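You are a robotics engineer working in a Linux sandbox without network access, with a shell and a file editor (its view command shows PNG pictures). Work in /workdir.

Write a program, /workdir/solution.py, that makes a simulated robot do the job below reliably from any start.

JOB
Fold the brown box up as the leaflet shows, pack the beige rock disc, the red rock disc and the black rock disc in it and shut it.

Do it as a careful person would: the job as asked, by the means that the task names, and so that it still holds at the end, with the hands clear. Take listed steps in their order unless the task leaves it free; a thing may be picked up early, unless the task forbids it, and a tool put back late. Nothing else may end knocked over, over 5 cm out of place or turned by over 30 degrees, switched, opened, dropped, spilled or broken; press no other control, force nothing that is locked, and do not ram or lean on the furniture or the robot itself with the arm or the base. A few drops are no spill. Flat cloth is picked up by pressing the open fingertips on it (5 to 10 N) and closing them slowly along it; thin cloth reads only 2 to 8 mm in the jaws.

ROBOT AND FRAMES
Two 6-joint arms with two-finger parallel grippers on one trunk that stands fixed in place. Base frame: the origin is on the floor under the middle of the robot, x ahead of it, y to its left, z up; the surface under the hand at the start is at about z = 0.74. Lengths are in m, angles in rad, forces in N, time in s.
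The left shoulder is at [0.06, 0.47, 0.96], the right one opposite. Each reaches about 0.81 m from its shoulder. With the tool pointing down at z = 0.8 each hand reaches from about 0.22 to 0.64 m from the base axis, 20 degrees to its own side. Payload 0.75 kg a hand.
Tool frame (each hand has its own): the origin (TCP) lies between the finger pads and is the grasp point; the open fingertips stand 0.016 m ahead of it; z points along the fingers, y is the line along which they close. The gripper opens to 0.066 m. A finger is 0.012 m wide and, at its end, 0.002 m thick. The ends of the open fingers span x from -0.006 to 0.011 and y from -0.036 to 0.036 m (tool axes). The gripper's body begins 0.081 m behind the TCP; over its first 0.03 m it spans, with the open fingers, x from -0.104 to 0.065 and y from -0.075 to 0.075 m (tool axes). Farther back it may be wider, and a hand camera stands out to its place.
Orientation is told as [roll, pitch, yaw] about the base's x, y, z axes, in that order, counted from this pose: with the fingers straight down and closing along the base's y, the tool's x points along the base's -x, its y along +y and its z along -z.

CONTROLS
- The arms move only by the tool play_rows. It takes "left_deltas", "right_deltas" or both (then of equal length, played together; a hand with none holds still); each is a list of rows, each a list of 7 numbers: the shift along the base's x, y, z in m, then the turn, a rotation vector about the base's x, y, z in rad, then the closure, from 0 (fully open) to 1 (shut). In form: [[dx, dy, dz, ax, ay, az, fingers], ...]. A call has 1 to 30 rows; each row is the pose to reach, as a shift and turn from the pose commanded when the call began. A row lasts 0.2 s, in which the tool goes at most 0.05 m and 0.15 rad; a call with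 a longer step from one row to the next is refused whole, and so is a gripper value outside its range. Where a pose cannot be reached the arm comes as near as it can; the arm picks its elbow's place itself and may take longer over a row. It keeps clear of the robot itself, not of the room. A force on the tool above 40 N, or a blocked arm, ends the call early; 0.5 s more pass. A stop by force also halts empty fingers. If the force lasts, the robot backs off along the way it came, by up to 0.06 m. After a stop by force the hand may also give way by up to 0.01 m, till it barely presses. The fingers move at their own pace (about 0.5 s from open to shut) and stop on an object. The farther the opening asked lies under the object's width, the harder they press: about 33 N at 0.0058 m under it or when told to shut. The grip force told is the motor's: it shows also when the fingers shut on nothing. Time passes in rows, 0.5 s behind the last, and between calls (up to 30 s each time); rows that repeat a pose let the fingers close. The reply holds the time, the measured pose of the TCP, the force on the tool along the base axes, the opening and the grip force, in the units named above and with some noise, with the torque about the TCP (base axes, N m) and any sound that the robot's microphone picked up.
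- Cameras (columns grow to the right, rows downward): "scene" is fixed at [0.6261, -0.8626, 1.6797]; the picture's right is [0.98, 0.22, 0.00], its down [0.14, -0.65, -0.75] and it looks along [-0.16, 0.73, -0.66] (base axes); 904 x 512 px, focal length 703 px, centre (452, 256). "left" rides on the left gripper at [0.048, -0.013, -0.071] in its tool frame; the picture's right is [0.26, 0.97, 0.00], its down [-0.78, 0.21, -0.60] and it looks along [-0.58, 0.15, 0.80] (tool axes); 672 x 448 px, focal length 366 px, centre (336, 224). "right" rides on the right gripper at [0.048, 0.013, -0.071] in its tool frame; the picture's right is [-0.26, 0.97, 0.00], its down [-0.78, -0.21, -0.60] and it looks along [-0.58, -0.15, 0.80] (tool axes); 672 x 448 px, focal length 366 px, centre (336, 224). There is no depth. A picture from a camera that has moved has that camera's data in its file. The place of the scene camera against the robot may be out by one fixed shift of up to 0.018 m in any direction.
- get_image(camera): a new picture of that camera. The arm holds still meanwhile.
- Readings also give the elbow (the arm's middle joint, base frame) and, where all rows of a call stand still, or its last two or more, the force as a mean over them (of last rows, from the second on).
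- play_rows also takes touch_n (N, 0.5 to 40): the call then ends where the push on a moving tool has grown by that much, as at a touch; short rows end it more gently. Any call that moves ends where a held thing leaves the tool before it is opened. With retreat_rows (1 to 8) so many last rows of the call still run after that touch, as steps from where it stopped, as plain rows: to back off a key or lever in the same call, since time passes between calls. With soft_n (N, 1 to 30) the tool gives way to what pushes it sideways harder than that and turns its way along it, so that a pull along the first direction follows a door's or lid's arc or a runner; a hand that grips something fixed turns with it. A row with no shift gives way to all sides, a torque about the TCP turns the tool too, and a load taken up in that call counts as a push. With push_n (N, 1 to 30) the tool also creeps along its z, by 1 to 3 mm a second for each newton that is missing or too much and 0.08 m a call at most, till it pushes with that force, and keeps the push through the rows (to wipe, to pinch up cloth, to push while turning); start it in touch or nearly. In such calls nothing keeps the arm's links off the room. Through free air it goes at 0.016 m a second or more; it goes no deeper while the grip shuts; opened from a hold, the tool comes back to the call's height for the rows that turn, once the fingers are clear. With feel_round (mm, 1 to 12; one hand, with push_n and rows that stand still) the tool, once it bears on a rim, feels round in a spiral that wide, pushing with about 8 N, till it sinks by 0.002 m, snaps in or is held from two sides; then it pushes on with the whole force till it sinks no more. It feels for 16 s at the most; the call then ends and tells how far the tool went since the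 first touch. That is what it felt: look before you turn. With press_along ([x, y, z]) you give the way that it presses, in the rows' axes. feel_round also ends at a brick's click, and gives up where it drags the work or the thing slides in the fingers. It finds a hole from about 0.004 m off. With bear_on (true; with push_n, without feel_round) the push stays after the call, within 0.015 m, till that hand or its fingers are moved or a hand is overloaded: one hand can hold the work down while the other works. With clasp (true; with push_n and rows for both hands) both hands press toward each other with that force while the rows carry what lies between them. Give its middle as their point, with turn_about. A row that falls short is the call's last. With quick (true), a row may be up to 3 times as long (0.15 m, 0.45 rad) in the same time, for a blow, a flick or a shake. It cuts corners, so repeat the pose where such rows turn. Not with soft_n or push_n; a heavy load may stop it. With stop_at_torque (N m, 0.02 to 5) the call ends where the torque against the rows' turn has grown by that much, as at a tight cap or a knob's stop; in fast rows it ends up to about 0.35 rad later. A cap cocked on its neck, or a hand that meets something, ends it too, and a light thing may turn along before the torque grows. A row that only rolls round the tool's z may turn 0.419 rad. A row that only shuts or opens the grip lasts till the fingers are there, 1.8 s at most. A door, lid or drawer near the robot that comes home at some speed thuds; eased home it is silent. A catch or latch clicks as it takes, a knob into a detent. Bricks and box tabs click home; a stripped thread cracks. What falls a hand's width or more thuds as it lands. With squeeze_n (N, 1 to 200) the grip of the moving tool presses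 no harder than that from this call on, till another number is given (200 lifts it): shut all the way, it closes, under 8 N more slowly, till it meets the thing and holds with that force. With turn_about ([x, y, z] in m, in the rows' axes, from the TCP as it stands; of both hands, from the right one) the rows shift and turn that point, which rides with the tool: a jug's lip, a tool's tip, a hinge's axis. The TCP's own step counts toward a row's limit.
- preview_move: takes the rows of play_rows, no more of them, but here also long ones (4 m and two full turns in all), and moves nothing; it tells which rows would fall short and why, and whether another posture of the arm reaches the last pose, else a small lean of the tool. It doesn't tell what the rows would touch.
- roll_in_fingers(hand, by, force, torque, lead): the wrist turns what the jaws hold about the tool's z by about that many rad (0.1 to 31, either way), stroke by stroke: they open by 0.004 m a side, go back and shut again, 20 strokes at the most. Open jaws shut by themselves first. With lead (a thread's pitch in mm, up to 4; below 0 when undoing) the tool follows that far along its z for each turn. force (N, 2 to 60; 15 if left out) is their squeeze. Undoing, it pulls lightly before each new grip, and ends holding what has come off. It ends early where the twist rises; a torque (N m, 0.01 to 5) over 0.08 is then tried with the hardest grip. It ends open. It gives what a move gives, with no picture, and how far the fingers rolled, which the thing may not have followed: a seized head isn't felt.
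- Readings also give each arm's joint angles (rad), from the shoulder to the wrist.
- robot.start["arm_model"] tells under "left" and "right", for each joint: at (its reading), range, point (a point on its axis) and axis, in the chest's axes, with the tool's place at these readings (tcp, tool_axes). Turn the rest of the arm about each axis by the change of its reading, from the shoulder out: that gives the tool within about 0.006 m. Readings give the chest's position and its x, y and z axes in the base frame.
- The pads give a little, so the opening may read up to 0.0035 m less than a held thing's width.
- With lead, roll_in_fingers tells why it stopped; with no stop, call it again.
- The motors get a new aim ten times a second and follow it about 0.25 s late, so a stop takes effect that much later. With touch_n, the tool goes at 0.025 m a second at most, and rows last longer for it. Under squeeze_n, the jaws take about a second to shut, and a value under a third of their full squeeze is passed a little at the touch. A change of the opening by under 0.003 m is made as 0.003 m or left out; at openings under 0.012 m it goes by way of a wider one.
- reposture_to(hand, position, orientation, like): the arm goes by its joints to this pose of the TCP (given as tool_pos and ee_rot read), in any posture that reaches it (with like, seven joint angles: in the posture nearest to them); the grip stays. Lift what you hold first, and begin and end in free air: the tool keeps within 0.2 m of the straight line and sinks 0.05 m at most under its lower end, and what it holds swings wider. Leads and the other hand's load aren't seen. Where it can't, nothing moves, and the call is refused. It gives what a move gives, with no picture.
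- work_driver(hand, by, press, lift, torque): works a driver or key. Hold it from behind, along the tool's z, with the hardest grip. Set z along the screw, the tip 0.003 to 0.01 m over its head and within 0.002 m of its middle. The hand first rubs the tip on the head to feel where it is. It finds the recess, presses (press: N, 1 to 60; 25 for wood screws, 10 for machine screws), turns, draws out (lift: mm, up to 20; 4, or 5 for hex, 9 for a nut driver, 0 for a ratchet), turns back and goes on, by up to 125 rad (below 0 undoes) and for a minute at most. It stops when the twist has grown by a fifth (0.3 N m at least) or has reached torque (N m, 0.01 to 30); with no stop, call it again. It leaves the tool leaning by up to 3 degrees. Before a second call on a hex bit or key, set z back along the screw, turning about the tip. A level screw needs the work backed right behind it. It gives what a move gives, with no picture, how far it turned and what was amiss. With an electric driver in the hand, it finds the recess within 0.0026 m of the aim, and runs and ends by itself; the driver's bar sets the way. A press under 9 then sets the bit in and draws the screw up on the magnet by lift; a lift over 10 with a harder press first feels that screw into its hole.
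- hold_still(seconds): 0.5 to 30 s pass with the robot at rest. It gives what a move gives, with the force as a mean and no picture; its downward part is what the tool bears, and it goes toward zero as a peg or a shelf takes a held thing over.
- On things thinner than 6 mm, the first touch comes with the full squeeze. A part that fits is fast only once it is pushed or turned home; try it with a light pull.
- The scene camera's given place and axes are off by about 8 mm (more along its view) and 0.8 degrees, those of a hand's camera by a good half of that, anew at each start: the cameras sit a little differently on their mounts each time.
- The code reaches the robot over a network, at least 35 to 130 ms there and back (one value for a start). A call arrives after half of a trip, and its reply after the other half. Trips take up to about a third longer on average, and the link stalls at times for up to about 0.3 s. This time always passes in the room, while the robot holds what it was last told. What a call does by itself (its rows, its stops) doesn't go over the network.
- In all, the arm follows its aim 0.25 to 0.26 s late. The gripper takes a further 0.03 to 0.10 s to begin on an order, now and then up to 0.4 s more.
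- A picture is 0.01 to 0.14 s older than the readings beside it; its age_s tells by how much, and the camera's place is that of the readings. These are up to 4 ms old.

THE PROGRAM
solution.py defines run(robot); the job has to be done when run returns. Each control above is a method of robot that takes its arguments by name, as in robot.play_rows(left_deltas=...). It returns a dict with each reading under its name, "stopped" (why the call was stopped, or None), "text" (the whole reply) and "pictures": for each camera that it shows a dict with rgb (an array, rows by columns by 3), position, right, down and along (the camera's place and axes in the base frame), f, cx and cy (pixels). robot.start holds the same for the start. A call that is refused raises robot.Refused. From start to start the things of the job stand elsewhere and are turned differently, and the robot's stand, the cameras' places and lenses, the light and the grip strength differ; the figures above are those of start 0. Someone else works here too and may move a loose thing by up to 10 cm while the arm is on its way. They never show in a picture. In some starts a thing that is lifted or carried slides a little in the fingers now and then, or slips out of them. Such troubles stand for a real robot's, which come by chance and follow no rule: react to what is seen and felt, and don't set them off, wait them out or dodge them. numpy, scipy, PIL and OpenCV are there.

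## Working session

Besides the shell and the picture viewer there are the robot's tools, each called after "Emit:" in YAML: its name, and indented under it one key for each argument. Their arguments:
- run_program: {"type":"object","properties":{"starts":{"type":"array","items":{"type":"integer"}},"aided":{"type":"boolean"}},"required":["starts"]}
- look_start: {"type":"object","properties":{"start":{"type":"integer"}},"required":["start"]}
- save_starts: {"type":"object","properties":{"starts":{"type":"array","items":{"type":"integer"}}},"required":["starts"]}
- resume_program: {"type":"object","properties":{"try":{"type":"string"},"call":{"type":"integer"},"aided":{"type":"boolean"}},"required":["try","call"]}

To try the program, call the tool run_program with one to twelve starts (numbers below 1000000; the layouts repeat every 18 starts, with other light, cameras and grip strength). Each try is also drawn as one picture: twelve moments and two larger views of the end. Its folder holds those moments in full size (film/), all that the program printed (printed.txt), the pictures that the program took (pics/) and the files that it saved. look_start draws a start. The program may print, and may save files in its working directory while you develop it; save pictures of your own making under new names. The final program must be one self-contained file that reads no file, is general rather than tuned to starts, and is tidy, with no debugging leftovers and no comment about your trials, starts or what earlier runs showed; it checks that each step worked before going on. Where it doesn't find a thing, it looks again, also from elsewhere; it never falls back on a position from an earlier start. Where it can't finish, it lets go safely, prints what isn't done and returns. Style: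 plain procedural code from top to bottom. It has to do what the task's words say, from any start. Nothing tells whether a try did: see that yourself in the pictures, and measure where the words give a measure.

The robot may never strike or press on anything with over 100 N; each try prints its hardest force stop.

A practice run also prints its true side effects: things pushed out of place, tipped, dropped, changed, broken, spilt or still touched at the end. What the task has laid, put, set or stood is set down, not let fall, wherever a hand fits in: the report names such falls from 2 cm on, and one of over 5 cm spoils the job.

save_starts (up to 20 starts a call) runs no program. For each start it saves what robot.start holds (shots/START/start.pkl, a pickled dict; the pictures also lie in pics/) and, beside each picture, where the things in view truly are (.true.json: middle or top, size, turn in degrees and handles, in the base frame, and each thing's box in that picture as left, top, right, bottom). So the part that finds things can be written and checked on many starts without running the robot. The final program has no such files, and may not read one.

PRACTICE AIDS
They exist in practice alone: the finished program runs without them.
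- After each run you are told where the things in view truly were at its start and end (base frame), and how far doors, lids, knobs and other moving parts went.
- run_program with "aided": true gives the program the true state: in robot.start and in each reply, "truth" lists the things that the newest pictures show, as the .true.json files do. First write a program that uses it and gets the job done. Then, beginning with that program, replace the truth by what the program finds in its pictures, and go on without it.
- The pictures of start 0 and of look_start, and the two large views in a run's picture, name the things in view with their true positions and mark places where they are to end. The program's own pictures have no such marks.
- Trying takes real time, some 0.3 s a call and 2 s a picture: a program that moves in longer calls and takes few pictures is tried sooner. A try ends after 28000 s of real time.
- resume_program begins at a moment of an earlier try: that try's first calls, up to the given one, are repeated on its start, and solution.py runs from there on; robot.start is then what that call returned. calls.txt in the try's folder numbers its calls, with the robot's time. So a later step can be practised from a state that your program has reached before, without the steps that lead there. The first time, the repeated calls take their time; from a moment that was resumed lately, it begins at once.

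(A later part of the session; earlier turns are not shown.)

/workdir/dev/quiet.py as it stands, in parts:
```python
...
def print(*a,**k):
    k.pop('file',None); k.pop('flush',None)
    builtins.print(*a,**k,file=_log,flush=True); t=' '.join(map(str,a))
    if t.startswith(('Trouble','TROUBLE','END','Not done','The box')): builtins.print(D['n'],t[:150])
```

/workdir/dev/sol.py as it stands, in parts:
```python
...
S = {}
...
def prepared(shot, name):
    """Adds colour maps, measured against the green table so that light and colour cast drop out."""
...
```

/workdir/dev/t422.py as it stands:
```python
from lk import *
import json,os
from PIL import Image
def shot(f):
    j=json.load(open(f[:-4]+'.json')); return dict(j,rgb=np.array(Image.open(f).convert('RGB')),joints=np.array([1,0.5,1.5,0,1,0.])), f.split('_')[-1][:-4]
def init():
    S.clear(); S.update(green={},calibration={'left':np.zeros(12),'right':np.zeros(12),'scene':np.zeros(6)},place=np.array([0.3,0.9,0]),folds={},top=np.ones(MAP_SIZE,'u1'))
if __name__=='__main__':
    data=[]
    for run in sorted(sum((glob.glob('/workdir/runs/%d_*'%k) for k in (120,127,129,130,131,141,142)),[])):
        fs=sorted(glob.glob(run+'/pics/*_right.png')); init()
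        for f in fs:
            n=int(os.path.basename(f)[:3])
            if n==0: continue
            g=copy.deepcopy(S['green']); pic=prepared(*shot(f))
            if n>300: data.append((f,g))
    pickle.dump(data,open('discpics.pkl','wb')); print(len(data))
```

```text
truly, at the start (base frame, m): brown box middle [0.294, 0.091, 0.741], turned -36.0 degrees; rock disc middle [0.619, -0.18, 0.753], turned 59.0 degrees; brown box inside top [0.295, 0.093, 0.743], turned -36.0 degrees; rock disc middle [0.542, -0.157, 0.753], turned 74.0 degrees; rock disc middle [0.465, -0.135, 0.753], turned 89.0 degrees; brown box back wall middle [0.343, 0.159, 0.741], turned to -0.0 degrees (shut 90.0, open 0.0); brown box lid middle [0.389, 0.222, 0.741], turned to -0.0 degrees (shut 90.0, open 0.0); brown box right back ear middle [0.438, 0.089, 0.741], turned to 0.0 degrees (shut 90.0, open 0.0); brown box right side middle [0.389, 0.022, 0.741], turned to 0.0 degrees (shut 90.0, open 0.0); brown box left back ear middle [0.247, 0.228, 0.741], turned to 0.0 degrees (shut 90.0, open 0.0); brown box front wall middle [0.245, 0.024, 0.741], turned to -0.0 degrees (shut 90.0, open 0.0); brown box left side middle [0.198, 0.161, 0.741], turned to 0.0 degrees (shut 90.0, open 0.0); brown box right front ear middle [0.339, -0.047, 0.741], turned to -0.0 degrees (shut 90.0, open 0.0); brown box right lid wing middle [0.477, 0.16, 0.741], turned to 0.0 degrees (shut 90.0, open 0.0); brown box wall top middle [0.23, 0.004, 0.741], turned to -0.0 degrees (shut 90.0, open 0.0); brown box left lid wing middle [0.303, 0.287, 0.741], turned to 0.0 degrees (shut 90.0, open 0.0)
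truly, at the end (base frame, m): brown box middle [0.323, 0.092, 0.741], turned -23.0 degrees; brown box inside top [0.324, 0.093, 0.743], turned -23.0 degrees; brown box back wall middle [0.348, 0.15, 0.763], turned to 87.2 degrees (shut 90.0, open 0.0); brown box left lid wing middle [0.24, 0.132, 0.767], turned to 89.5 degrees (shut 90.0, open 0.0); brown box lid middle [0.326, 0.098, 0.783], turned to 94.6 degrees (shut 90.0, open 0.0); brown box left side middle [0.234, 0.129, 0.763], turned to 90.6 degrees (shut 90.0, open 0.0); disc tray middle [0.542, -0.157, 0.744], turned 74.0 degrees; brown box right lid wing middle [0.41, 0.061, 0.767], turned to 89.3 degrees (shut 90.0, open 0.0); brown box wall top middle [0.3, 0.038, 0.785], turned to 89.1 degrees (shut 90.0, open 0.0); brown box left front ear middle [0.237, 0.065, 0.763], turned to 89.6 degrees (shut 90.0, open 0.0); brown box right side middle [0.412, 0.054, 0.763], turned to 89.7 degrees (shut 90.0, open 0.0); brown box lid flap middle [0.304, 0.046, 0.764], turned to 84.9 degrees (shut 90.0, open 0.0); brown box inner wall middle [0.302, 0.041, 0.764], turned to 90.0 degrees (shut 90.0, open 0.0)
truly, parts that move: brown box back wall turns from 90 (shut) to 0 (open) degrees: -0 at the start, -1.1 to 90.6 on the way, 87.2 at the end; brown box lid turns from 90 (shut) to 0 (open) degrees: -0 at the start, -0 to 94.6 on the way, 94.6 at the end; brown box right back ear turns from 90 (shut) to 0 (open) degrees: 0 at the start, -42.9 to 150.7 on the way, 89.3 at the end; brown box right side turns from 90 (shut) to 0 (open) degrees: 0 at the start, 0 to 152.3 on the way, 89.7 at the end; brown box left back ear turns from 90 (shut) to 0 (open) degrees: 0 at the start, -49.2 to 152.2 on the way, 89.4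 at the end; brown box front wall turns from 90 (shut) to 0 (open) degrees: -0 at the start, -1.9 to 90.8 on the way, 89.3 at the end; brown box left side turns from 90 (shut) to 0 (open) degrees: 0 at the start, 0 to 153.7 on the way, 90.6 at the end; brown box right front ear turns from 90 (shut) to 0 (open) degrees: -0 at the start, -42.4 to 144.8 on the way, 89.5 at the end
The box is folded, packed and shut.

start 460: the program ran to its end; ended at 986 s after 467 calls; force stops 0; side effects: none; picture: runs/162_start460/film.png
truly, at the start (base frame, m): brown box middle [0.32, 0.101, 0.741], turned -53.0 degrees; rock disc middle [0.485, -0.111, 0.753], turned -156.0 degrees; brown box inside top [0.321, 0.102, 0.743], turned -53.0 degrees; rock disc middle [0.535, -0.174, 0.753], turned -141.0 degrees; rock disc middle [0.585, -0.236, 0.753], turned -126.0 degrees; brown box right side middle [0.391, 0.007, 0.741], turned to 0.0 degrees (shut 90.0, open 0.0); brown box back wall middle [0.386, 0.151, 0.741], turned to -0.0 degrees (shut 90.0, open 0.0); brown box front wall middle [0.253, 0.051, 0.741], turned to -0.0 degrees (shut 90.0, open 0.0); brown box right back ear middle [0.456, 0.057, 0.741], turned to 0.0 degrees (shut 90.0, open 0.0); brown box wall top middle [0.233, 0.037, 0.741], turned to -0.0 degrees (shut 90.0, open 0.0); brown box right front ear middle [0.322, -0.044, 0.741], turned to -0.0 degrees (shut 90.0, open 0.0); brown box inner wall middle [0.214, 0.022, 0.741], turned to 0.0 degrees (shut 90.0, open 0.0); brown box left side middle [0.249, 0.196, 0.741], turned to 0.0 degrees (shut 90.0, open 0.0); brown box lid middle [0.448, 0.198, 0.741], turned to -0.0 degrees (shut 90.0, open 0.0); brown box left back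 ear middle [0.315, 0.245, 0.741], turned to 0.0 degrees (shut 90.0, open 0.0); brown box right lid wing middle [0.515, 0.114, 0.741], turned to 0.0 degrees (shut 90.0, open 0.0)
truly, at the end (base frame, m): brown box middle [0.319, 0.103, 0.741], turned -23.0 degrees; brown box inside top [0.32, 0.104, 0.743], turned -23.0 degrees; brown box back wall middle [0.343, 0.16, 0.763], turned to 87.2 degrees (shut 90.0, open 0.0); brown box lid middle [0.322, 0.109, 0.783], turned to 94.7 degrees (shut 90.0, open 0.0); brown box left lid wing middle [0.236, 0.143, 0.767], turned to 88.6 degrees (shut 90.0, open 0.0); brown box left side middle [0.23, 0.14, 0.763], turned to 90.9 degrees (shut 90.0, open 0.0); disc tray middle [0.535, -0.174, 0.744], turned -141.0 degrees; brown box right lid wing middle [0.406, 0.071, 0.767], turned to 88.8 degrees (shut 90.0, open 0.0); brown box wall top middle [0.296, 0.049, 0.784], turned to 91.8 degrees (shut 90.0, open 0.0); brown box left front ear middle [0.233, 0.076, 0.763], turned to 89.6 degrees (shut 90.0, open 0.0); brown box right side middle [0.408, 0.065, 0.763], turned to 89.8 degrees (shut 90.0, open 0.0); brown box lid flap middle [0.299, 0.056, 0.764], turned to 84.8 degrees (shut 90.0, open 0.0); brown box inner wall middle [0.298, 0.052, 0.763], turned to 87.3 degrees (shut 90.0, open 0.0); brown box front wall middle [0.295, 0.046, 0.763], turned to 89.3 degrees (shut 90.0, open 0.0)
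truly, parts that move: brown box right side turns from 90 (shut) to 0 (open) degrees: 0 at the start, 0 to 152.3 on the way, 89.8 at the end; brown box back wall turns from 90 (shut) to 0 (open) degrees: -0 at the start, -0.9 to 90.6 on the way, 87.2 at the end; brown box front wall turns from 90 (shut) to 0 (open) degrees: -0 at the start, -3 to 91 on the way, 89.3 at the end; brown box right back ear turns from 90 (shut) to 0 (open) degrees: 0 at the start, -42.9 to 149.5 on the way, 89.3 at the end; brown box wall top turns from 90 (shut) to 0 (open) degrees: -0 at the start, -0.2 to 97.7 on the way, 91.8 at the end; brown box right front ear turns from 90 (shut) to 0 (open) degrees: -0 at the start, -42.4 to 141.5 on the way, 89.6 at the end; brown box inner wall turns from 90 (shut) to 0 (open) degrees: 0 at the start, 0 to 109.2 on the way, 87.3 at the end; brown box left side turns from 90 (shut) to 0 (open) degrees: 0 at the start, 0 to 155 on the way, 90.9 at the end
The box is folded, packed and shut.

start 461: the program ran to its end; ended at 962 s after 444 calls; force stops 0; side effects: none; picture: runs/162_start461/film.png
truly, at the start (base frame, m): brown box middle [0.364, 0.066, 0.741], turned -52.0 degrees; rock disc middle [0.675, -0.243, 0.753], turned 28.0 degrees; brown box inside top [0.366, 0.067, 0.743], turned -52.0 degrees; rock disc middle [0.62, -0.184, 0.753], turned 43.0 degrees; rock disc middle [0.565, -0.126, 0.753], turned 58.0 degrees; brown box right front ear middle [0.369, -0.08, 0.741], turned to -0.0 degrees (shut 90.0, open 0.0); brown box left side middle [0.292, 0.159, 0.741], turned to 0.0 degrees (shut 90.0, open 0.0); brown box front wall middle [0.298, 0.015, 0.741], turned to -0.0 degrees (shut 90.0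, open 0.0); brown box back wall middle [0.43, 0.117, 0.741], turned to -0.0 degrees (shut 90.0, open 0.0); brown box left front ear middle [0.224, 0.107, 0.741], turned to -0.0 degrees (shut 90.0, open 0.0); brown box wall top middle [0.279, 0.0, 0.741], turned to -0.0 degrees (shut 90.0, open 0.0); brown box left back ear middle [0.357, 0.21, 0.741], turned to 0.0 degrees (shut 90.0, open 0.0); brown box inner wall middle [0.259, -0.015, 0.741], turned to 0.0 degrees (shut 90.0, open 0.0); brown box right side middle [0.437, -0.027, 0.741], turned to 0.0 degrees (shut 90.0, open 0.0); brown box lid middle [0.492, 0.165, 0.741], turned to -0.0 degrees (shut 90.0, open 0.0); brown box left lid wing middle [0.428, 0.252, 0.741], turned to 0.0 degrees (shut 90.0, open 0.0)
truly, at the end (base frame, m): brown box inside top [0.312, 0.088, 0.743], turned -24.0 degrees; brown box back wall middle [0.337, 0.143, 0.763], turned to 87.1 degrees (shut 90.0, open 0.0); brown box left lid wing middle [0.23, 0.129, 0.767], turned to 89.4 degrees (shut 90.0, open 0.0); brown box lid middle [0.314, 0.093, 0.783], turned to 94.2 degrees (shut 90.0, open 0.0); brown box left side middle [0.224, 0.126, 0.763], turned to 91.7 degrees (shut 90.0, open 0.0); disc box leaflet middle [0.672, 0.39, 0.873], turned -51.0 degrees; brown box right lid wing middle [0.397, 0.053, 0.767], turned to 89.5 degrees (shut 90.0, open 0.0); brown box wall top middle [0.287, 0.033, 0.784], turned to 91.9 degrees (shut 90.0, open 0.0); brown box right side middle [0.4, 0.046, 0.763], turned to 89.7 degrees (shut 90.0, open 0.0); brown box lid flap middle [0.291, 0.04, 0.765], turned to 85.3 degrees (shut 90.0, open 0.0)
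truly, parts that move: brown box right front ear turns from 90 (shut) to 0 (open) degrees: -0 at the start, -55.4 to 145.5 on the way, 89.5 at the end; brown box left side turns from 90 (shut) to 0 (open) degrees: 0 at the start, 0 to 155.8 on the way, 91.7 at the end; brown box front wall turns from 90 (shut) to 0 (open) degrees: -0 at the start, -2.2 to 91 on the way, 89.3 at the end; brown box back wall turns from 90 (shut) to 0 (open) degrees: -0 at the start, -0.6 to 90.6 on the way, 87.1 at the end; brown box left front ear turns from 90 (shut) to 0 (open) degrees: -0 at the start, -56.3 to 142.5 on the way, 89.6 at the end; brown box wall top turns from 90 (shut) to 0 (open) degrees: -0 at the start, -0.2 to 98.9 on the way, 91.9 at the end; brown box left back ear turns from 90 (shut) to 0 (open) degrees: 0 at the start, -56.8 to 149.6 on the way, 89.4 at the end; brown box inner wall turns from 90 (shut) to 0 (open) degrees: 0 at the start, 0 to 109.1 on the way, 87.1 at the end
The box is folded, packed and shut.

start 462: the program ran to its end; ended at 946 s after 458 calls; force stops 0; side effects: none; picture: runs/162_start462/film.png
truly, at the start (base frame, m): brown box middle [0.314, 0.094, 0.741], turned -55.0 degrees; rock disc middle [0.495, -0.156, 0.753], turned -60.0 degrees; brown box inside top [0.315, 0.095, 0.743], turned -55.0 degrees; rock disc middle [0.552, -0.099, 0.753], turned -45.0 degrees; rock disc middle [0.608, -0.043, 0.753], turned -30.0 degrees; brown box back wall middle [0.382, 0.142, 0.741], turned to -0.0 degrees (shut 90.0, open 0.0); brown box right front ear middle [0.313, -0.052, 0.741], turned to -0.0 degrees (shut 90.0, open 0.0); brown box left back ear middle [0.313, 0.238, 0.741], turned to 0.0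 degrees (shut 90.0, open 0.0); brown box left side middle [0.245, 0.19, 0.741], turned to 0.0 degrees (shut 90.0, open 0.0); brown box lid middle [0.445, 0.188, 0.741], turned to -0.0 degrees (shut 90.0, open 0.0); brown box front wall middle [0.246, 0.046, 0.741], turned to -0.0 degrees (shut 90.0, open 0.0); brown box right side middle [0.383, -0.002, 0.741], turned to 0.0 degrees (shut 90.0, open 0.0); brown box left lid wing middle [0.385, 0.277, 0.741], turned to 0.0 degrees (shut 90.0, open 0.0); disc tray middle [0.552, -0.099, 0.744], turned -45.0 degrees; brown box right back ear middle [0.45, 0.046, 0.741], turned to 0.0 degrees (shut 90.0, open 0.0); brown box wall top middle [0.226, 0.031, 0.741], turned to -0.0 degrees (shut 90.0, open 0.0)
truly, at the end (base frame, m): brown box middle [0.327, 0.09, 0.741], turned -23.0 degrees; brown box inside top [0.327, 0.092, 0.743], turned -23.0 degrees; brown box back wall middle [0.352, 0.148, 0.763], turned to 87.2 degrees (shut 90.0, open 0.0); brown box left lid wing middle [0.244, 0.131, 0.766], turned to 90.9 degrees (shut 90.0, open 0.0); brown box lid middle [0.33, 0.097, 0.782], turned to 95.0 degrees (shut 90.0, open 0.0); brown box left side middle [0.238, 0.129, 0.763], turned to 90.8 degrees (shut 90.0, open 0.0); disc box leaflet middle [0.703, 0.348, 0.873], turned -46.0 degrees; brown box wall top middle [0.303, 0.037, 0.784], turned to 91.1 degrees (shut 90.0, open 0.0); brown box right lid wing middle [0.413, 0.058, 0.766], turned to 89.1 degrees (shut 90.0, open 0.0); brown box left front ear middle [0.24, 0.064, 0.763], turned to 89.6 degrees (shut 90.0, open 0.0); brown box right side middle [0.415, 0.052, 0.763], turned to 89.7 degrees (shut 90.0, open 0.0); brown box lid flap middle [0.307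, 0.044, 0.763], turned to 84.5 degrees (shut 90.0, open 0.0); brown box inner wall middle [0.305, 0.04, 0.763], turned to 87.9 degrees (shut 90.0, open 0.0); brown box front wall middle [0.302, 0.034, 0.763], turned to 89.3 degrees (shut 90.0, open 0.0)
truly, parts that move: brown box back wall turns from 90 (shut) to 0 (open) degrees: -0 at the start, -0.7 to 90.6 on the way, 87.2 at the end; brown box right front ear turns from 90 (shut) to 0 (open) degrees: -0 at the start, -40.4 to 145.9 on the way, 89.6 at the end; brown box left back ear turns from 90 (shut) to 0 (open) degrees: 0 at the start, -51.1 to 151.7 on the way, 89.4 at the end; brown box left side turns from 90 (shut) to 0 (open) degrees: 0 at the start, 0 to 154.1 on the way, 90.8 at the end; brown box lid turns from 90 (shut) to 0 (open) degrees: -0 at the start, -0 to 95 on the way, 95 at the end; brown box front wall turns from 90 (shut) to 0 (open) degrees: -0 at the start, -2.1 to 90.8 on the way, 89.3 at the end; brown box right side turns from 90 (shut) to 0 (open) degrees: 0 at the start, 0 to 151.7 on the way, 89.7 at the end; brown box left lid wing turns from 90 (shut) to 0 (open) degrees: 0 at the start, -1.2 to 165.3 on the way, 90.9 at the end
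The box is folded, packed and shut.

start 463: the program ran to its end; ended at 956 s after 491 calls; force stops 0; side effects: none; picture: runs/162_start463/film.png
truly, at the start (base frame, m): brown box middle [0.374, 0.08, 0.741], turned -28.0 degrees; rock disc middle [0.608, -0.094, 0.753], turned 174.0 degrees; brown box inside top [0.375, 0.081, 0.743], turned -28.0 degrees; rock disc middle [0.62, -0.173, 0.753], turned -171.0 degrees; rock disc middle [0.632, -0.252, 0.753], turned -156.0 degrees; brown box left side middle [0.27, 0.136, 0.741], turned to 0.0 degrees (shut 90.0, open 0.0); brown box left back ear middle [0.309, 0.209, 0.741], turned to 0.0 degrees (shut 90.0, open 0.0); brown box back wall middle [0.413, 0.153, 0.741], turned to -0.0 degrees (shut 90.0, open 0.0); brown box left front ear middle [0.23, 0.061, 0.741], turned to -0.0 degrees (shut 90.0, open 0.0); brown box front wall middle [0.334, 0.007, 0.741], turned to -0.0 degrees (shut 90.0, open 0.0); brown box left lid wing middle [0.357, 0.275, 0.741], turned to 0.0 degrees (shut 90.0, open 0.0); brown box lid middle [0.45, 0.222, 0.741], turned to -0.0 degrees (shut 90.0, open 0.0); brown box wall top middle [0.323, -0.015, 0.741], turned to -0.0 degrees (shut 90.0, open 0.0); brown box inner wall middle [0.311, -0.037, 0.741], turned to -0.0 degrees (shut 90.0, open 0.0); brown box right side middle [0.478, 0.024, 0.741], turned to 0.0 degrees (shut 90.0, open 0.0); brown box right back ear middle [0.517, 0.097, 0.741], turned to 0.0 degrees (shut 90.0, open 0.0)
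truly, at the end (base frame, m): brown box middle [0.341, 0.097, 0.741], turned -24.0 degrees; rock disc middle [0.305, 0.135, 0.752], turned -155.0 degrees; brown box inside top [0.342, 0.099, 0.743], turned -24.0 degrees; rock disc middle [0.62, -0.173, 0.753], turned -171.0 degrees; rock disc middle [0.632, -0.252, 0.753], turned -156.0 degrees; brown box lid flap middle [0.415, 0.265, 0.846], turned to 62.0 degrees (shut 90.0, open 0.0); brown box left lid wing middle [0.311, 0.26, 0.806], turned to 86.6 degrees (shut 90.0, open 0.0); brown box lid middle [0.399, 0.23, 0.792], turned to 22.6 degrees (shut 90.0, open 0.0); brown box right lid wing middle [0.48, 0.186, 0.806], turned to 90.5 degrees (shut 90.0, open 0.0); brown box left back ear middle [0.299, 0.179, 0.763], turned to 91.5 degrees (shut 90.0, open 0.0); brown box back wall middle [0.374, 0.173, 0.748], turned to 18.6 degrees (shut 90.0, open 0.0); brown box left side middle [0.253, 0.136, 0.763], turned to 90.9 degrees (shut 90.0, open 0.0); brown box right back ear middle [0.431, 0.123, 0.763], turned to 86.5 degrees (shut 90.0, open 0.0); brown box wall top middle [0.317, 0.044, 0.784], turned to 94.3 degrees (shut 90.0, open 0.0)
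truly, parts that move: brown box left side turns from 90 (shut) to 0 (open) degrees: 0 at the start, 0 to 151.9 on the way, 90.9 at the end; brown box left back ear turns from 90 (shut) to 0 (open) degrees: 0 at the start, -42.6 to 154 on the way, 91.5 at the end; brown box back wall turns from 90 (shut) to 0 (open) degrees: -0 at the start, -0.3 to 85.4 on the way, 18.6 at the end; brown box left front ear turns from 90 (shut) to 0 (open) degrees: -0 at the start, -42.1 to 149 on the way, 89.6 at the end; brown box front wall turns from 90 (shut) to 0 (open) degrees: -0 at the start, -2 to 91 on the way, 89.3 at the end; brown box left lid wing turns from 90 (shut) to 0 (open) degrees: 0 at the start, -0.7 to 131.1 on the way, 86.6 at the end; brown box lid turns from 90 (shut) to 0 (open) degrees: -0 at the start, -0 to 52 on the way, 22.6 at the end; brown box wall top turns from 90 (shut) to 0 (open) degrees: -0 at the start, -0.2 to 98.6 on the way, 94.3 at the end
Trouble while packing the discs: the red disc is not to be seen
Trouble while packing the discs: the red disc is not to be seen
Trouble while packing the discs: the red disc is not to be seen
Trouble while packing the discs: the red disc is not to be seen
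Trouble while packing the discs: the red disc is not to be seen
Trouble while packing the discs: the red disc is not to be seen
Not done: packing the discs, shutting the box

start 464: the program ran to its end; ended at 939 s after 447 calls; force stops 0; side effects: none; picture: runs/162_start464/film.png
truly, at the start (base frame, m): brown box middle [0.313, 0.075, 0.741], turned -62.0 degrees; rock disc middle [0.487, -0.065, 0.753], turned -168.0 degrees; rock disc middle [0.524, -0.136, 0.753], turned -153.0 degrees; rock disc middle [0.56, -0.207, 0.753], turned -138.0 degrees; brown box right front ear middle [0.294, -0.069, 0.741], turned to -0.0 degrees (shut 90.0, open 0.0); brown box back wall middle [0.386, 0.114, 0.741], turned to -0.0 degrees (shut 90.0, open 0.0); brown box right side middle [0.369, -0.029, 0.741], turned to 0.0 degrees (shut 90.0, open 0.0); disc tray middle [0.524, -0.136, 0.744], turned -153.0 degrees; brown box left side middle [0.257, 0.179, 0.741], turned to 0.0 degrees (shut 90.0, open 0.0); brown box left back ear middle [0.33, 0.218, 0.741], turned to 0.0 degrees (shut 90.0, open 0.0); brown box lid middle [0.455, 0.151, 0.741], turned to -0.0 degrees (shut 90.0, open 0.0); brown box front wall middle [0.24, 0.036, 0.741], turned to -0.0 degrees (shut 90.0, open 0.0); brown box left lid wing middle [0.407, 0.248, 0.741], turned to 0.0 degrees (shut 90.0, open 0.0); brown box left front ear middle [0.182, 0.139, 0.741], turned to -0.0 degrees (shut 90.0, open 0.0); brown box right back ear middle [0.441, 0.01, 0.741], turned to 0.0 degrees (shut 90.0, open 0.0); brown box wall top middle [0.218, 0.024, 0.741], turned to -0.0 degrees (shut 90.0, open 0.0)
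truly, at the end (base frame, m): brown box middle [0.328, 0.063, 0.741], turned -23.0 degrees; brown box inside top [0.329, 0.064, 0.743], turned -23.0 degrees; brown box back wall middle [0.353, 0.12, 0.763], turned to 87.3 degrees (shut 90.0, open 0.0); disc box leaflet middle [0.656, 0.424, 0.873], turned -52.0 degrees; brown box left lid wing middle [0.246, 0.104, 0.766], turned to 89.0 degrees (shut 90.0, open 0.0); brown box left side middle [0.24, 0.101, 0.763], turned to 90.5 degrees (shut 90.0, open 0.0); brown box lid middle [0.331, 0.069, 0.782], turned to 95.6 degrees (shut 90.0, open 0.0); disc tray middle [0.526, -0.139, 0.744], turned -153.0 degrees
truly, parts that move: brown box right front ear turns from 90 (shut) to 0 (open) degrees: -0 at the start, -49.5 to 139.7 on the way, 89.6 at the end; brown box back wall turns from 90 (shut) to 0 (open) degrees: -0 at the start, -0.3 to 90.6 on the way, 87.3 at the end; brown box right side turns from 90 (shut) to 0 (open) degrees: 0 at the start, 0 to 154.3 on the way, 89.8 at the end; brown box left side turns from 90 (shut) to 0 (open) degrees: 0 at the start, 0 to 153.3 on the way, 90.5 at the end; brown box left back ear turns from 90 (shut) to 0 (open) degrees: 0 at the start, -47.9 to 151.8 on the way, 89.4 at the end; brown box lid turns from 90 (shut) to 0 (open) degrees: -0 at the start, -0 to 95.6 on the way, 95.6 at the end; brown box front wall turns from 90 (shut) to 0 (open) degrees: -0 at the start, -2.6 to 90.9 on the way, 89.3 at the end; brown box left lid wing turns from 90 (shut) to 0 (open) degrees: 0 at the start, -1.1 to 130.8 on the way, 89 at the end
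The box is folded, packed and shut.

start 465: the program ran to its end; ended at 992 s after 484 calls; force stops 0; side effects: none; picture: runs/162_start465/film.png
truly, at the start (base frame, m): brown box middle [0.329, 0.18, 0.741], turned -47.0 degrees; rock disc middle [0.538, -0.204, 0.753], turned 10.0 degrees; brown box inside top [0.33, 0.181, 0.743], turned -47.0 degrees; rock disc middle [0.503, -0.132, 0.753], turned 25.0 degrees; rock disc middle [0.469, -0.059, 0.753], turned 40.0 degrees; brown box back wall middle [0.389, 0.237, 0.741], turned to -0.0 degrees (shut 90.0, open 0.0); brown box right side middle [0.41, 0.094, 0.741], turned to 0.0 degrees (shut 90.0, open 0.0); brown box right back ear middle [0.47, 0.151, 0.741], turned to 0.0 degrees (shut 90.0, open 0.0); brown box front wall middle [0.268, 0.123, 0.741], turned to -0.0 degrees (shut 90.0, open 0.0); brown box right front ear middle [0.348, 0.036, 0.741], turned to -0.0 degrees (shut 90.0, open 0.0); brown box lid middle [0.446, 0.291, 0.741], turned to -0.0 degrees (shut 90.0, open 0.0); brown box wall top middle [0.25, 0.106, 0.741], turned to -0.0 degrees (shut 90.0, open 0.0); brown box right lid wing middle [0.522, 0.215, 0.741], turned to 0.0 degrees (shut 90.0, open 0.0); brown box left side middle [0.247, 0.266, 0.741], turned to 0.0 degrees (shut 90.0, open 0.0); brown box inner wall middle [0.232, 0.089, 0.741], turned to 0.0 degrees (shut 90.0, open 0.0); brown box left back ear middle [0.308, 0.323, 0.741], turned to 0.0 degrees (shut 90.0, open 0.0)
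truly, at the end (base frame, m): brown box inside top [0.317, 0.095, 0.743], turned -22.0 degrees; brown box back wall middle [0.339, 0.152, 0.763], turned to 87.2 degrees (shut 90.0, open 0.0); brown box lid middle [0.319, 0.1, 0.782], turned to 94.9 degrees (shut 90.0, open 0.0); brown box left lid wing middle [0.232, 0.133, 0.767], turned to 90.0 degrees (shut 90.0, open 0.0); brown box left side middle [0.227, 0.13, 0.763], turned to 91.6 degrees (shut 90.0, open 0.0); disc box leaflet middle [0.675, 0.469, 0.873], turned -35.0 degrees; disc tray middle [0.503, -0.131, 0.744], turned 26.0 degrees; brown box right lid wing middle [0.403, 0.064, 0.767], turned to 89.3 degrees (shut 90.0, open 0.0); brown box wall top middle [0.294, 0.04, 0.785], turned to 89.0 degrees (shut 90.0, open 0.0); brown box left front ear middle [0.23, 0.065, 0.762], turned to 89.6 degrees (shut 90.0, open 0.0); brown box right side middle [0.405, 0.058, 0.763], turned to 89.8 degrees (shut 90.0, open 0.0); brown box lid flap middle [0.297, 0.047, 0.763], turned to 84.6 degrees (shut 90.0, open 0.0); brown box inner wall middle [0.295, 0.043, 0.764], turned to 90.1 degrees (shut 90.0, open 0.0)
truly, parts that move: brown box back wall turns from 90 (shut) to 0 (open) degrees: -0 at the start, -0.4 to 90.6 on the way, 87.2 at the end; brown box right side turns from 90 (shut) to 0 (open) degrees: 0 at the start, 0 to 156.3 on the way, 89.8 at the end; brown box right back ear turns from 90 (shut) to 0 (open) degrees: 0 at the start, -56.2 to 149.9 on the way, 89.3 at the end; brown box front wall turns from 90 (shut) to 0 (open) degrees: -0 at the start, -3.4 to 90.8 on the way, 89.3 at the end; brown box right front ear turns from 90 (shut) to 0 (open) degrees: -0 at the start, -55.8 to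 138 on the way, 89.6 at the end; brown box lid turns from 90 (shut) to 0 (open) degrees: -0 at the start, -0 to 94.9 on the way, 94.9 at the end; brown box wall top turns from 90 (shut) to 0 (open) degrees: -0 at the start, -0.2 to 98.8 on the way, 89 at the end; brown box right lid wing turns from 90 (shut) to 0 (open) degrees: 0 at the start, -0.4 to 118.7 on the way, 89.3 at the end
Trouble while packing the discs: a pose is out of the right arm's reach
The box is folded, packed and shut.

start 466: the program ran to its end; ended at 1261 s after 623 calls; force stops 0; side effects: none; picture: runs/162_start466/film.png
truly, at the start (base frame, m): brown box middle [0.324, 0.105, 0.741], turned -54.0 degrees; rock disc middle [0.413, -0.121, 0.753], turned -152.0 degrees; brown box inside top [0.325, 0.106, 0.743], turned -54.0 degrees; rock disc middle [0.467, -0.179, 0.753], turned -137.0 degrees; rock disc middle [0.521, -0.238, 0.753], turned -122.0 degrees; disc tray middle [0.467, -0.179, 0.744], turned -137.0 degrees; brown box right front ear middle [0.324, -0.041, 0.741], turned to -0.0 degrees (shut 90.0, open 0.0); brown box right side middle [0.393, 0.009, 0.741], turned to 0.0 degrees (shut 90.0, open 0.0); brown box front wall middle [0.257, 0.056, 0.741], turned to -0.0 degrees (shut 90.0, open 0.0); brown box wall top middle [0.236, 0.041, 0.741], turned to -0.0 degrees (shut 90.0, open 0.0); brown box inner wall middle [0.217, 0.027, 0.741], turned to 0.0 degrees (shut 90.0, open 0.0); brown box right back ear middle [0.46, 0.058, 0.741], turned to 0.0 degrees (shut 90.0, open 0.0); brown box left front ear middle [0.186, 0.15, 0.741], turned to -0.0 degrees (shut 90.0, open 0.0); brown box left side middle [0.255, 0.201, 0.741], turned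 to 0.0 degrees (shut 90.0, open 0.0); brown box back wall middle [0.391, 0.154, 0.741], turned to -0.0 degrees (shut 90.0, open 0.0); brown box left back ear middle [0.322, 0.249, 0.741], turned to 0.0 degrees (shut 90.0, open 0.0)
truly, at the end (base frame, m): brown box middle [0.308, 0.092, 0.741], turned -26.0 degrees; rock disc middle [0.413, -0.121, 0.753], turned -152.0 degrees; brown box inside top [0.308, 0.094, 0.743], turned -26.0 degrees; rock disc middle [0.467, -0.179, 0.753], turned -137.0 degrees; rock disc middle [0.521, -0.238, 0.753], turned -122.0 degrees; brown box lid flap middle [0.386, 0.255, 0.849], turned to 61.6 degrees (shut 90.0, open 0.0); brown box left lid wing middle [0.283, 0.254, 0.807], turned to 89.7 degrees (shut 90.0, open 0.0); brown box lid middle [0.37, 0.222, 0.794], turned to 24.9 degrees (shut 90.0, open 0.0); brown box right lid wing middle [0.449, 0.174, 0.807], turned to 90.7 degrees (shut 90.0, open 0.0); brown box left back ear middle [0.269, 0.177, 0.763], turned to 86.3 degrees (shut 90.0, open 0.0); brown box back wall middle [0.343, 0.166, 0.748], turned to 18.1 degrees (shut 90.0, open 0.0); disc tray middle [0.467, -0.179, 0.744], turned -137.0 degrees; brown box left side middle [0.221, 0.134, 0.763], turned to 90.8 degrees (shut 90.0, open 0.0); brown box right back ear middle [0.399, 0.115, 0.763], turned to 85.0 degrees (shut 90.0, open 0.0)
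truly, parts that move: brown box right front ear turns from 90 (shut) to 0 (open) degrees: -0 at the start, -47.4 to 142.1 on the way, 89.5 at the end; brown box right side turns from 90 (shut) to 0 (open) degrees: 0 at the start, 0 to 153.8 on the way, 89.8 at the end; brown box front wall turns from 90 (shut) to 0 (open) degrees: -0 at the start, -7 to 91.1 on the way, 89.3 at the end; brown box wall top turns from 90 (shut) to 0 (open) degrees: -0 at the start, -2.1 to 98 on the way, 92 at the end; brown box inner wall turns from 90 (shut) to 0 (open) degrees: 0 at the start, -1.3 to 109.7 on the way, 87 at the end; brown box right back ear turns from 90 (shut) to 0 (open) degrees: 0 at the start, -47.8 to 150 on the way, 85 at the end; brown box left front ear turns from 90 (shut) to 0 (open) degrees: -0 at the start, -52.4 to 148.5 on the way, 89.6 at the end; brown box left side turns from 90 (shut) to 0 (open) degrees: 0 at the start, 0 to 154.7 on the way, 90.8 at the end
Trouble while packing the discs: the beige disc cannot be packed
Trouble while packing the discs: the beige disc cannot be packed
Trouble while packing the discs: the beige disc cannot be packed
Trouble while packing the discs: the beige disc cannot be packed
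Trouble while packing the discs: the beige disc cannot be packed
Trouble while packing the discs: the beige disc cannot be packed
Not done: packing the discs, shutting the box

start 467: the program ran to its end; ended at 898 s after 422 calls; force stops 0; side effects: none; picture: runs/162_start467/film.png
truly, at the start (base frame, m): brown box middle [0.323, 0.096, 0.741], turned -53.0 degrees; rock disc middle [0.495, -0.156, 0.753], turned -60.0 degrees; brown box inside top [0.325, 0.097, 0.743], turned -53.0 degrees; rock disc middle [0.552, -0.099, 0.753], turned -45.0 degrees; rock disc middle [0.608, -0.043, 0.753], turned -30.0 degrees; brown box back wall middle [0.39, 0.147, 0.741], turned to -0.0 degrees (shut 90.0, open 0.0); brown box lid middle [0.452, 0.194, 0.741], turned to -0.0 degrees (shut 90.0, open 0.0); brown box left back ear middle [0.318, 0.24, 0.741], turned to 0.0 degrees (shut 90.0, open 0.0); brown box left lid wing middle [0.389, 0.281, 0.741], turned to 0.0 degrees (shut 90.0, open 0.0); brown box left side middle [0.252, 0.19, 0.741], turned to 0.0 degrees (shut 90.0, open 0.0); brown box lid flap middle [0.51, 0.239, 0.741], turned to 0.0 degrees (shut 90.0, open 0.0); brown box right back ear middle [0.461, 0.053, 0.741], turned to 0.0 degrees (shut 90.0, open 0.0); brown box right lid wing middle [0.519, 0.11, 0.741], turned to 0.0 degrees (shut 90.0, open 0.0); brown box front wall middle [0.257, 0.046, 0.741], turned to -0.0 degrees (shut 90.0, open 0.0); brown box right side middle [0.395, 0.002, 0.741], turned to 0.0 degrees (shut 90.0, open 0.0); brown box left front ear middle [0.184, 0.138, 0.741], turned to -0.0 degrees (shut 90.0, open 0.0)
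truly, at the end (base frame, m): brown box middle [0.318, 0.09, 0.741], turned -23.0 degrees; brown box inside top [0.319, 0.091, 0.743], turned -23.0 degrees; brown box back wall middle [0.342, 0.148, 0.763], turned to 87.2 degrees (shut 90.0, open 0.0); brown box lid middle [0.321, 0.096, 0.783], turned to 94.8 degrees (shut 90.0, open 0.0); brown box left lid wing middle [0.235, 0.13, 0.767], turned to 90.2 degrees (shut 90.0, open 0.0); brown box left side middle [0.229, 0.127, 0.763], turned to 89.9 degrees (shut 90.0, open 0.0); brown box right lid wing middle [0.404, 0.059, 0.767], turned to 91.1 degrees (shut 90.0, open 0.0); brown box wall top middle [0.295, 0.036, 0.784], turned to 93.0 degrees (shut 90.0, open 0.0); brown box left front ear middle [0.231, 0.063, 0.763], turned to 89.5 degrees (shut 90.0, open 0.0); disc box leaflet middle [0.712, 0.37, 0.873], turned -35.0 degrees; brown box right side middle [0.407, 0.052, 0.763], turned to 89.8 degrees (shut 90.0, open 0.0); brown box lid flap middle [0.298, 0.044, 0.763], turned to 84.7 degrees (shut 90.0, open 0.0); brown box inner wall middle [0.297, 0.039, 0.763], turned to 86.1 degrees (shut 90.0, open 0.0)
truly, parts that move: brown box back wall turns from 90 (shut) to 0 (open) degrees: -0 at the start, -0.3 to 90.6 on the way, 87.2 at the end; brown box lid turns from 90 (shut) to 0 (open) degrees: -0 at the start, -0 to 94.8 on the way, 94.8 at the end; brown box left back ear turns from 90 (shut) to 0 (open) degrees: 0 at the start, -56.8 to 151.2 on the way, 89.3 at the end; brown box left lid wing turns from 90 (shut) to 0 (open) degrees: 0 at the start, -1.8 to 130.6 on the way, 90.2 at the end; brown box left side turns from 90 (shut) to 0 (open) degrees: 0 at the start, 0 to 155.9 on the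 way, 89.9 at the end; brown box lid flap turns from 90 (shut) to 0 (open) degrees: 0 at the start, -14 to 111 on the way, 84.7 at the end; brown box right back ear turns from 90 (shut) to 0 (open) degrees: 0 at the start, -41.2 to 149.4 on the way, 89.3 at the end; brown box right lid wing turns from 90 (shut) to 0 (open) degrees: 0 at the start, 0 to 172 on the way, 91.1 at the end
The box is folded, packed and shut.
```

```bash
cd /workdir; for s in 456 463 466 465; do echo == $s; ls runs/162_start$s/pics | grep png | tail -48 | tr '\n' ' '; echo; done; cat runs/162_start466/pics/$(ls runs/162_start466/pics | grep right.json | tail -1); cat dev/t423.py | head -60
```

```text
== 456
464_right.png 465_scene.png 470_scene.png 471_left.png 473_right.png 474_scene.png 476_right.png 479_right.png 480_scene.png 482_right.png 485_right.png 486_scene.png 488_right.png 491_right.png 492_scene.png 494_right.png 497_right.png 498_scene.png 500_right.png 503_right.png 504_scene.png 506_right.png 509_right.png 510_scene.png 515_scene.png 516_left.png 518_right.png 519_scene.png 521_right.png 526_scene.png 527_left.png 533_right.png 535_right.png 536_scene.png 539_right.png 544_scene.png 545_left.png 550_right.png 552_right.png 553_scene.png 555_right.png 560_scene.png 561_left.png 567_right.png 568_scene.png 569_left.png 593_scene.png 594_left.png 
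== 463
428_scene.png 429_left.png 434_right.png 436_right.png 437_scene.png 439_right.png 441_right.png 442_right.png 447_scene.png 448_left.png 450_right.png 452_right.png 453_scene.png 455_right.png 457_right.png 458_right.png 463_scene.png 464_left.png 466_right.png 468_right.png 469_scene.png 471_right.png 473_right.png 474_right.png 479_scene.png 480_left.png 482_right.png 484_right.png 485_scene.png 487_right.png 489_right.png 490_right.png 495_scene.png 496_left.png 498_right.png 500_right.png 501_scene.png 503_right.png 505_right.png 506_right.png 511_scene.png 512_left.png 514_right.png 516_right.png 517_scene.png 519_right.png 521_right.png 522_right.png 
== 466
555_scene.png 557_right.png 560_right.png 561_scene.png 567_scene.png 568_left.png 570_right.png 571_scene.png 573_right.png 576_right.png 577_scene.png 579_right.png 582_right.png 583_scene.png 585_right.png 588_right.png 589_scene.png 591_right.png 594_right.png 595_scene.png 597_right.png 600_right.png 601_scene.png 603_right.png 606_right.png 607_scene.png 613_scene.png 614_left.png 616_right.png 617_scene.png 619_right.png 622_right.png 623_scene.png 625_right.png 628_right.png 629_scene.png 631_right.png 634_right.png 635_scene.png 637_right.png 640_right.png 641_scene.png 643_right.png 646_right.png 647_scene.png 649_right.png 652_right.png 653_scene.png 
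== 465
340_left.png 341_scene.png 364_scene.png 365_left.png 369_scene.png 370_left.png 372_scene.png 373_left.png 374_scene.png 375_left.png 376_scene.png 387_scene.png 388_left.png 389_scene.png 405_scene.png 406_left.png 413_scene.png 414_left.png 421_scene.png 422_left.png 425_scene.png 426_left.png 428_right.png 429_scene.png 431_right.png 448_scene.png 449_left.png 451_right.png 452_scene.png 454_right.png 459_scene.png 460_left.png 465_right.png 467_right.png 468_scene.png 470_right.png 475_scene.png 476_left.png 481_right.png 483_right.png 485_right.png 490_scene.png 491_left.png 496_right.png 497_scene.png 498_left.png 518_scene.png 519_left.png 
{"position": [0.2626, -0.0293, 1.0115], "right": [-0.9457, 0.3244, -0.0224], "down": [0.2576, 0.7895, 0.5571], "along": [0.1984, 0.521, -0.8302], "f": 365.5, "cx": 336.0, "cy": 224.0, "age_s": 0.041}from t422 import *
np.set_printoptions(precision=2)
def score(pic,mask):
    lettering = cv2.getStructuringElement(cv2.MORPH_ELLIPSE, (11, 11))
    levels = [cv2.morphologyEx(from_above(pic, mask, height, 2), cv2.MORPH_CLOSE, lettering) for height in (0.004, 0.022)]
    radius = np.hypot(*(np.indices((31, 31)) - 15)) * 2
    inside, around = radius < 21, (radius > 21) & (radius < 29)
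    s = cv2.filter2D(np.minimum(*levels), -1, inside / inside.sum() - around / around.sum())
    s[:100]=0; s[380:]=0; s[:,380:]=0; s[:,:100]=0
    i=np.unravel_index(s.argmax(),s.shape); best=s.max(); s[max(i[0]-20,0):i[0]+20,max(i[1]-20,0):i[1]+20]=0
    return best,s.max(),np.array(i)*0.002+MAP_CORNER
for f,g in pickle.load(open('discpics.pkl','rb')):
    init(); S['green']=g; pic=prepared(*shot(f))
    if pic['position'][2]>0.93: continue
    red, warm, bright = (cv2.GaussianBlur(pic[k], (0, 0), 1.5) for k in ('red', 'warm', 'bright'))
    ms=[(red > 0.25) & (red < 0.55) & (warm - 0.4 * red > 0.08),(red > 0.45) & (warm < 0.15)]+[(red > 0.05) & (warm < -0.06) & (bright < b) for b in (0.8,1.0,1.2)]
    sc=[score(pic,m) for m in ms]
    R=pic['told'][1]; 
    k=int(np.argmax([s[0]-5*np.linalg.norm(project(pic,camera(pic),np.r_[s[2],0.75])-[336,150])/2000 for s in sc]))
    ring=np.c_[sc[k][2]+0.014*np.array([[cos(a),sin(a)] for a in range(0,360,15)]),np.full(24,0.763)]
    v=[np.median(sample(m,project(pic,camera(pic),ring))) for m in (red,warm,bright)]
    print(f[14:26],f[-13:-10],min(k,2),np.array([s[0] for s in sc]),np.array([s[1] for s in sc[2:]]),np.array(v),np.array(S['green']['right']))
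```

```bash
cd /workdir; stat -c '%y %n' dev/final_v3.py runs/161_start438/film.png runs/162_start*/film.png runs/162_start456/pics/000_left.png runs/158_start*/film.png; cat dev/t422.py | head -40; python3 - <<'E'
import cv2,numpy as np
def im(s,n,crop=None):
    a=cv2.imread(f'/workdir/runs/162_start{s}/pics/{n}.png')
    if 'scene' in n: a=a[150:450,300:750]
    a=cv2.resize(a,(450,300),interpolation=cv2.INTER_AREA); cv2.putText(a,f'{s} {n}',(3,15),0,0.5,(0,255,255)); return a
rows=[[im(463,n) for n in ('437_scene','439_right','441_right','436_right')],[im(466,n) for n in ('571_scene','573_right','579_right','570_right')],[im(456,n) for n in ('474_scene','476_right','521_right','473_right')]]
cv2.imwrite('/workdir/v.png',np.vstack([np.hstack(r) for r in rows]))
E
```

```text
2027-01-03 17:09:34.772761267 +0000 dev/final_v3.py
1970-01-01 00:00:00.000000000 +0000 runs/161_start438/film.png
1970-01-01 00:00:00.000000000 +0000 runs/162_start456/film.png
1970-01-01 00:00:00.000000000 +0000 runs/162_start457/film.png
1970-01-01 00:00:00.000000000 +0000 runs/162_start458/film.png
1970-01-01 00:00:00.000000000 +0000 runs/162_start459/film.png
1970-01-01 00:00:00.000000000 +0000 runs/162_start460/film.png
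1970-01-01 00:00:00.000000000 +0000 runs/162_start461/film.png
1970-01-01 00:00:00.000000000 +0000 runs/162_start462/film.png
1970-01-01 00:00:00.000000000 +0000 runs/162_start463/film.png
1970-01-01 00:00:00.000000000 +0000 runs/162_start464/film.png
1970-01-01 00:00:00.000000000 +0000 runs/162_start465/film.png
1970-01-01 00:00:00.000000000 +0000 runs/162_start466/film.png
1970-01-01 00:00:00.000000000 +0000 runs/162_start467/film.png
1970-01-01 00:00:00.000000000 +0000 runs/162_start456/pics/000_left.png
1970-01-01 00:00:00.000000000 +0000 runs/158_start426/film.png
1970-01-01 00:00:00.000000000 +0000 runs/158_start430/film.png
1970-01-01 00:00:00.000000000 +0000 runs/158_start434/film.png
1970-01-01 00:00:00.000000000 +0000 runs/158_start438/film.png
1970-01-01 00:00:00.000000000 +0000 runs/158_start442/film.png
1970-01-01 00:00:00.000000000 +0000 runs/158_start446/film.png
from lk import *
import json,os
from PIL import Image
def shot(f):
    j=json.load(open(f[:-4]+'.json')); return dict(j,rgb=np.array(Image.open(f).convert('RGB')),joints=np.array([1,0.5,1.5,0,1,0.])), f.split('_')[-1][:-4]
def init():
    S.clear(); S.update(green={},calibration={'left':np.zeros(12),'right':np.zeros(12),'scene':np.zeros(6)},place=np.array([0.3,0.9,0]),folds={},top=np.ones(MAP_SIZE,'u1'))
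if __name__=='__main__':
    data=[]
    for run in sorted(sum((glob.glob('/workdir/runs/%d_*'%k) for k in (120,127,129,130,131,141,142)),[])):
        fs=sorted(glob.glob(run+'/pics/*_right.png')); init()
        for f in fs:
            n=int(os.path.basename(f)[:3])
            if n==0: continue
            g=copy.deepcopy(S['green']); pic=prepared(*shot(f))
            if n>300: data.append((f,g))
    pickle.dump(data,open('discpics.pkl','wb')); print(len(data))
```

View /workdir/v.png

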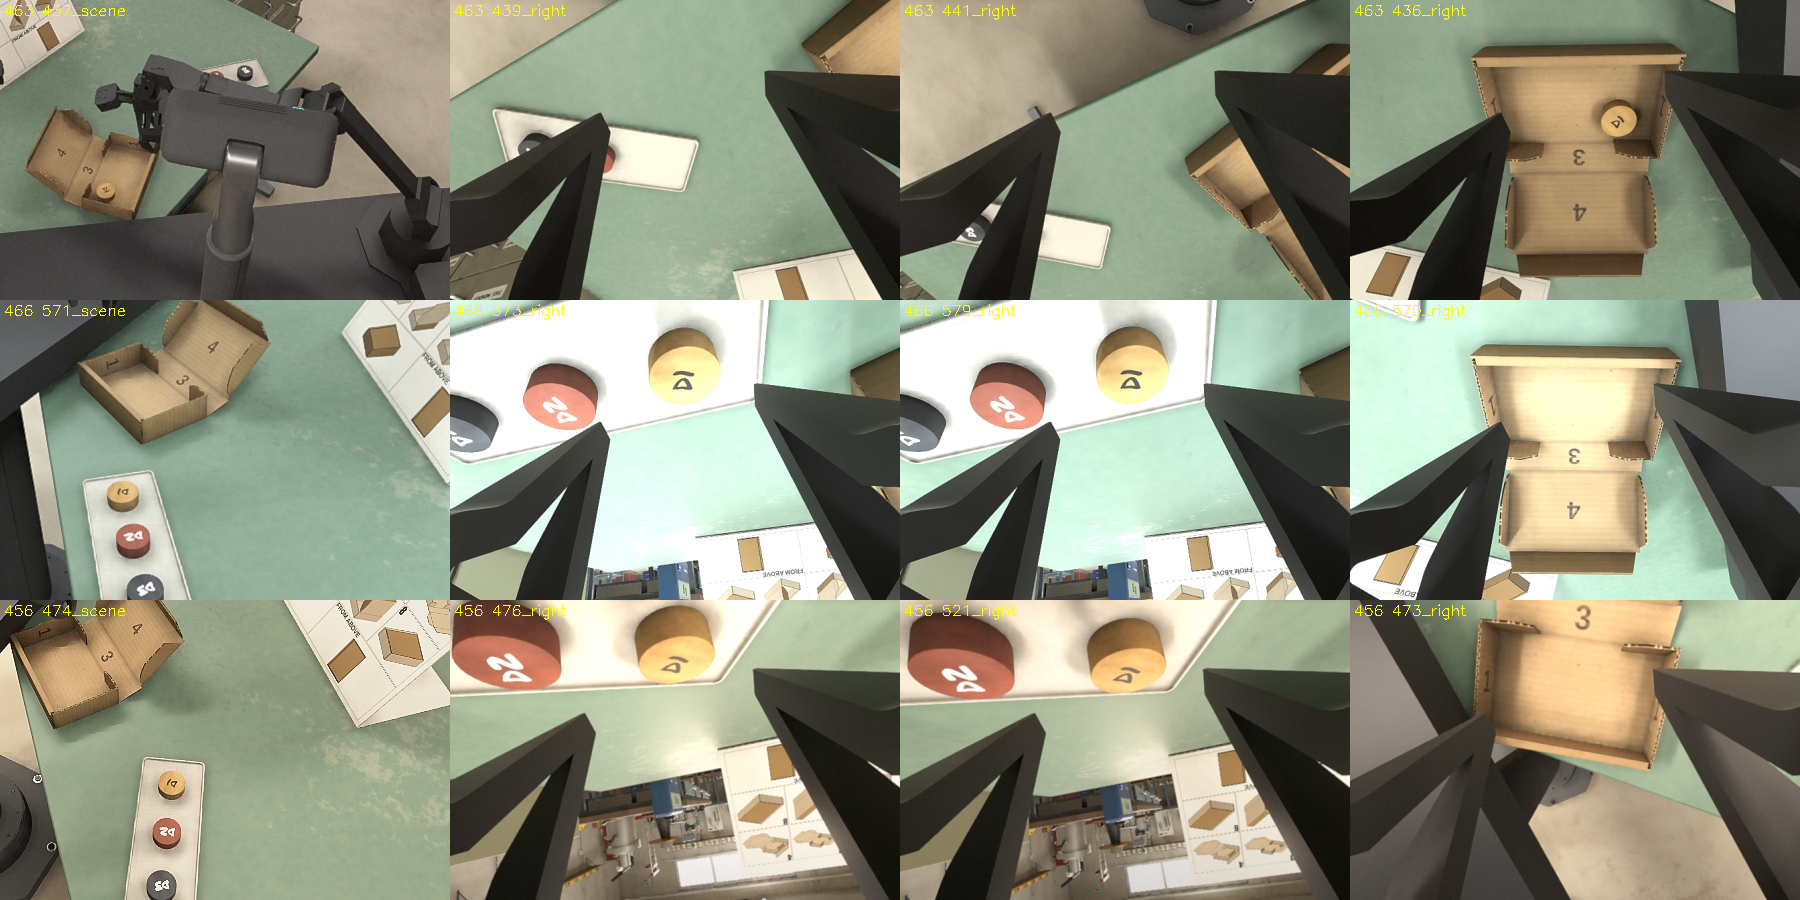

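```bash
cd /workdir/dev; nproc; uptime; cat > t424.py <<'E'
from t422 import *
from multiprocessing import Pool
cv2.setNumThreads(1)
def one(run):
    data=[]; init()
    for cam in ('right','scene'):
        fs=sorted(glob.glob(run+'/pics/*_%s.png'%cam)); rs=[int(os.path.basename(f)[:3]) for f in glob.glob(run+'/pics/*_right.png')]; k=0
        if cam=='scene': fs=fs[:3]+[f for f in fs if int(os.path.basename(f)[:3])-1 in rs and int(os.path.basename(f)[:3])>300][:3]
        for f in fs:
            n=int(os.path.basename(f)[:3])
            if n==0: continue
            g=copy.deepcopy(S['green']); pic=prepared(*shot(f))
            if n>300:
                data.append((f,g)); k+=1
                if k>=12: break
    return data
if __name__=='__main__':
    runs=sorted(sum((glob.glob('/workdir/runs/%d_*'%k) for k in (120,127,129,130,131,141,142,150,158,162)),[]))
    data=sum(Pool(4).map(one,runs),[]); pickle.dump(data,open('discpics.pkl','wb')); print(len(runs),len(data))
    np.set_printoptions(precision=2)
    for key,pts in (('162_start466/pics/573_right',None),('162_start456/pics/476_right',None)):
        run=key.split('/')[0]; g=[g for f,g in data if run in f and 'right' in f][-1]
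        init(); S['green']=g; pic=prepared(*shot('/workdir/runs/'+key+'.png')); print(key,np.array(S['green']['right']))
        for nm,(x,y) in (dict(top=(315,115),side=(350,52),tray=(250,80),redtop=(190,140),redside=(165,103),black=(30,165)) if '466' in key else dict(top=(300,85),side=(340,25),tray=(220,70),redtop=(130,80),redside=(90,20))).items():
            print('  ',nm,pic['rgb'][y,x],np.array([pic[k][y-2:y+3,x-2:x+3].mean() for k in ('red','warm','bright')]))
E
time python3 t424.py
```

```text
2
 19:57:10 up  8:37,  0 users,  load average: 0.00, 0.01, 0.00
71 451
162_start466/pics/573_right [ -0.15   0.09 237.25]
   top [255 231 154] [0.25 0.29 0.93]
   side [128 104  67] [0.34 0.29 0.47]
   tray [255 255 255] [ 0.15 -0.09  1.1 ]
   redtop [240 158 137] [0.56 0.04 0.77]
   redside [99 66 55] [0.53 0.06 0.33]
   black [65 67 66] [ 0.12 -0.08  0.3 ]
162_start456/pics/476_right [ -0.07   0.18 186.73]
   top [254 207 126] [0.27 0.29 1.08]
   side [156 114  68] [0.37 0.3  0.64]
   tray [255 255 246] [ 0.07 -0.14  1.38]
   redtop [203 121  98] [0.56 0.03 0.78]
   redside [96 56 42] [0.57 0.08 0.38]
real	0m15.604s
user	0m27.517s
sys	0m1.280s
```

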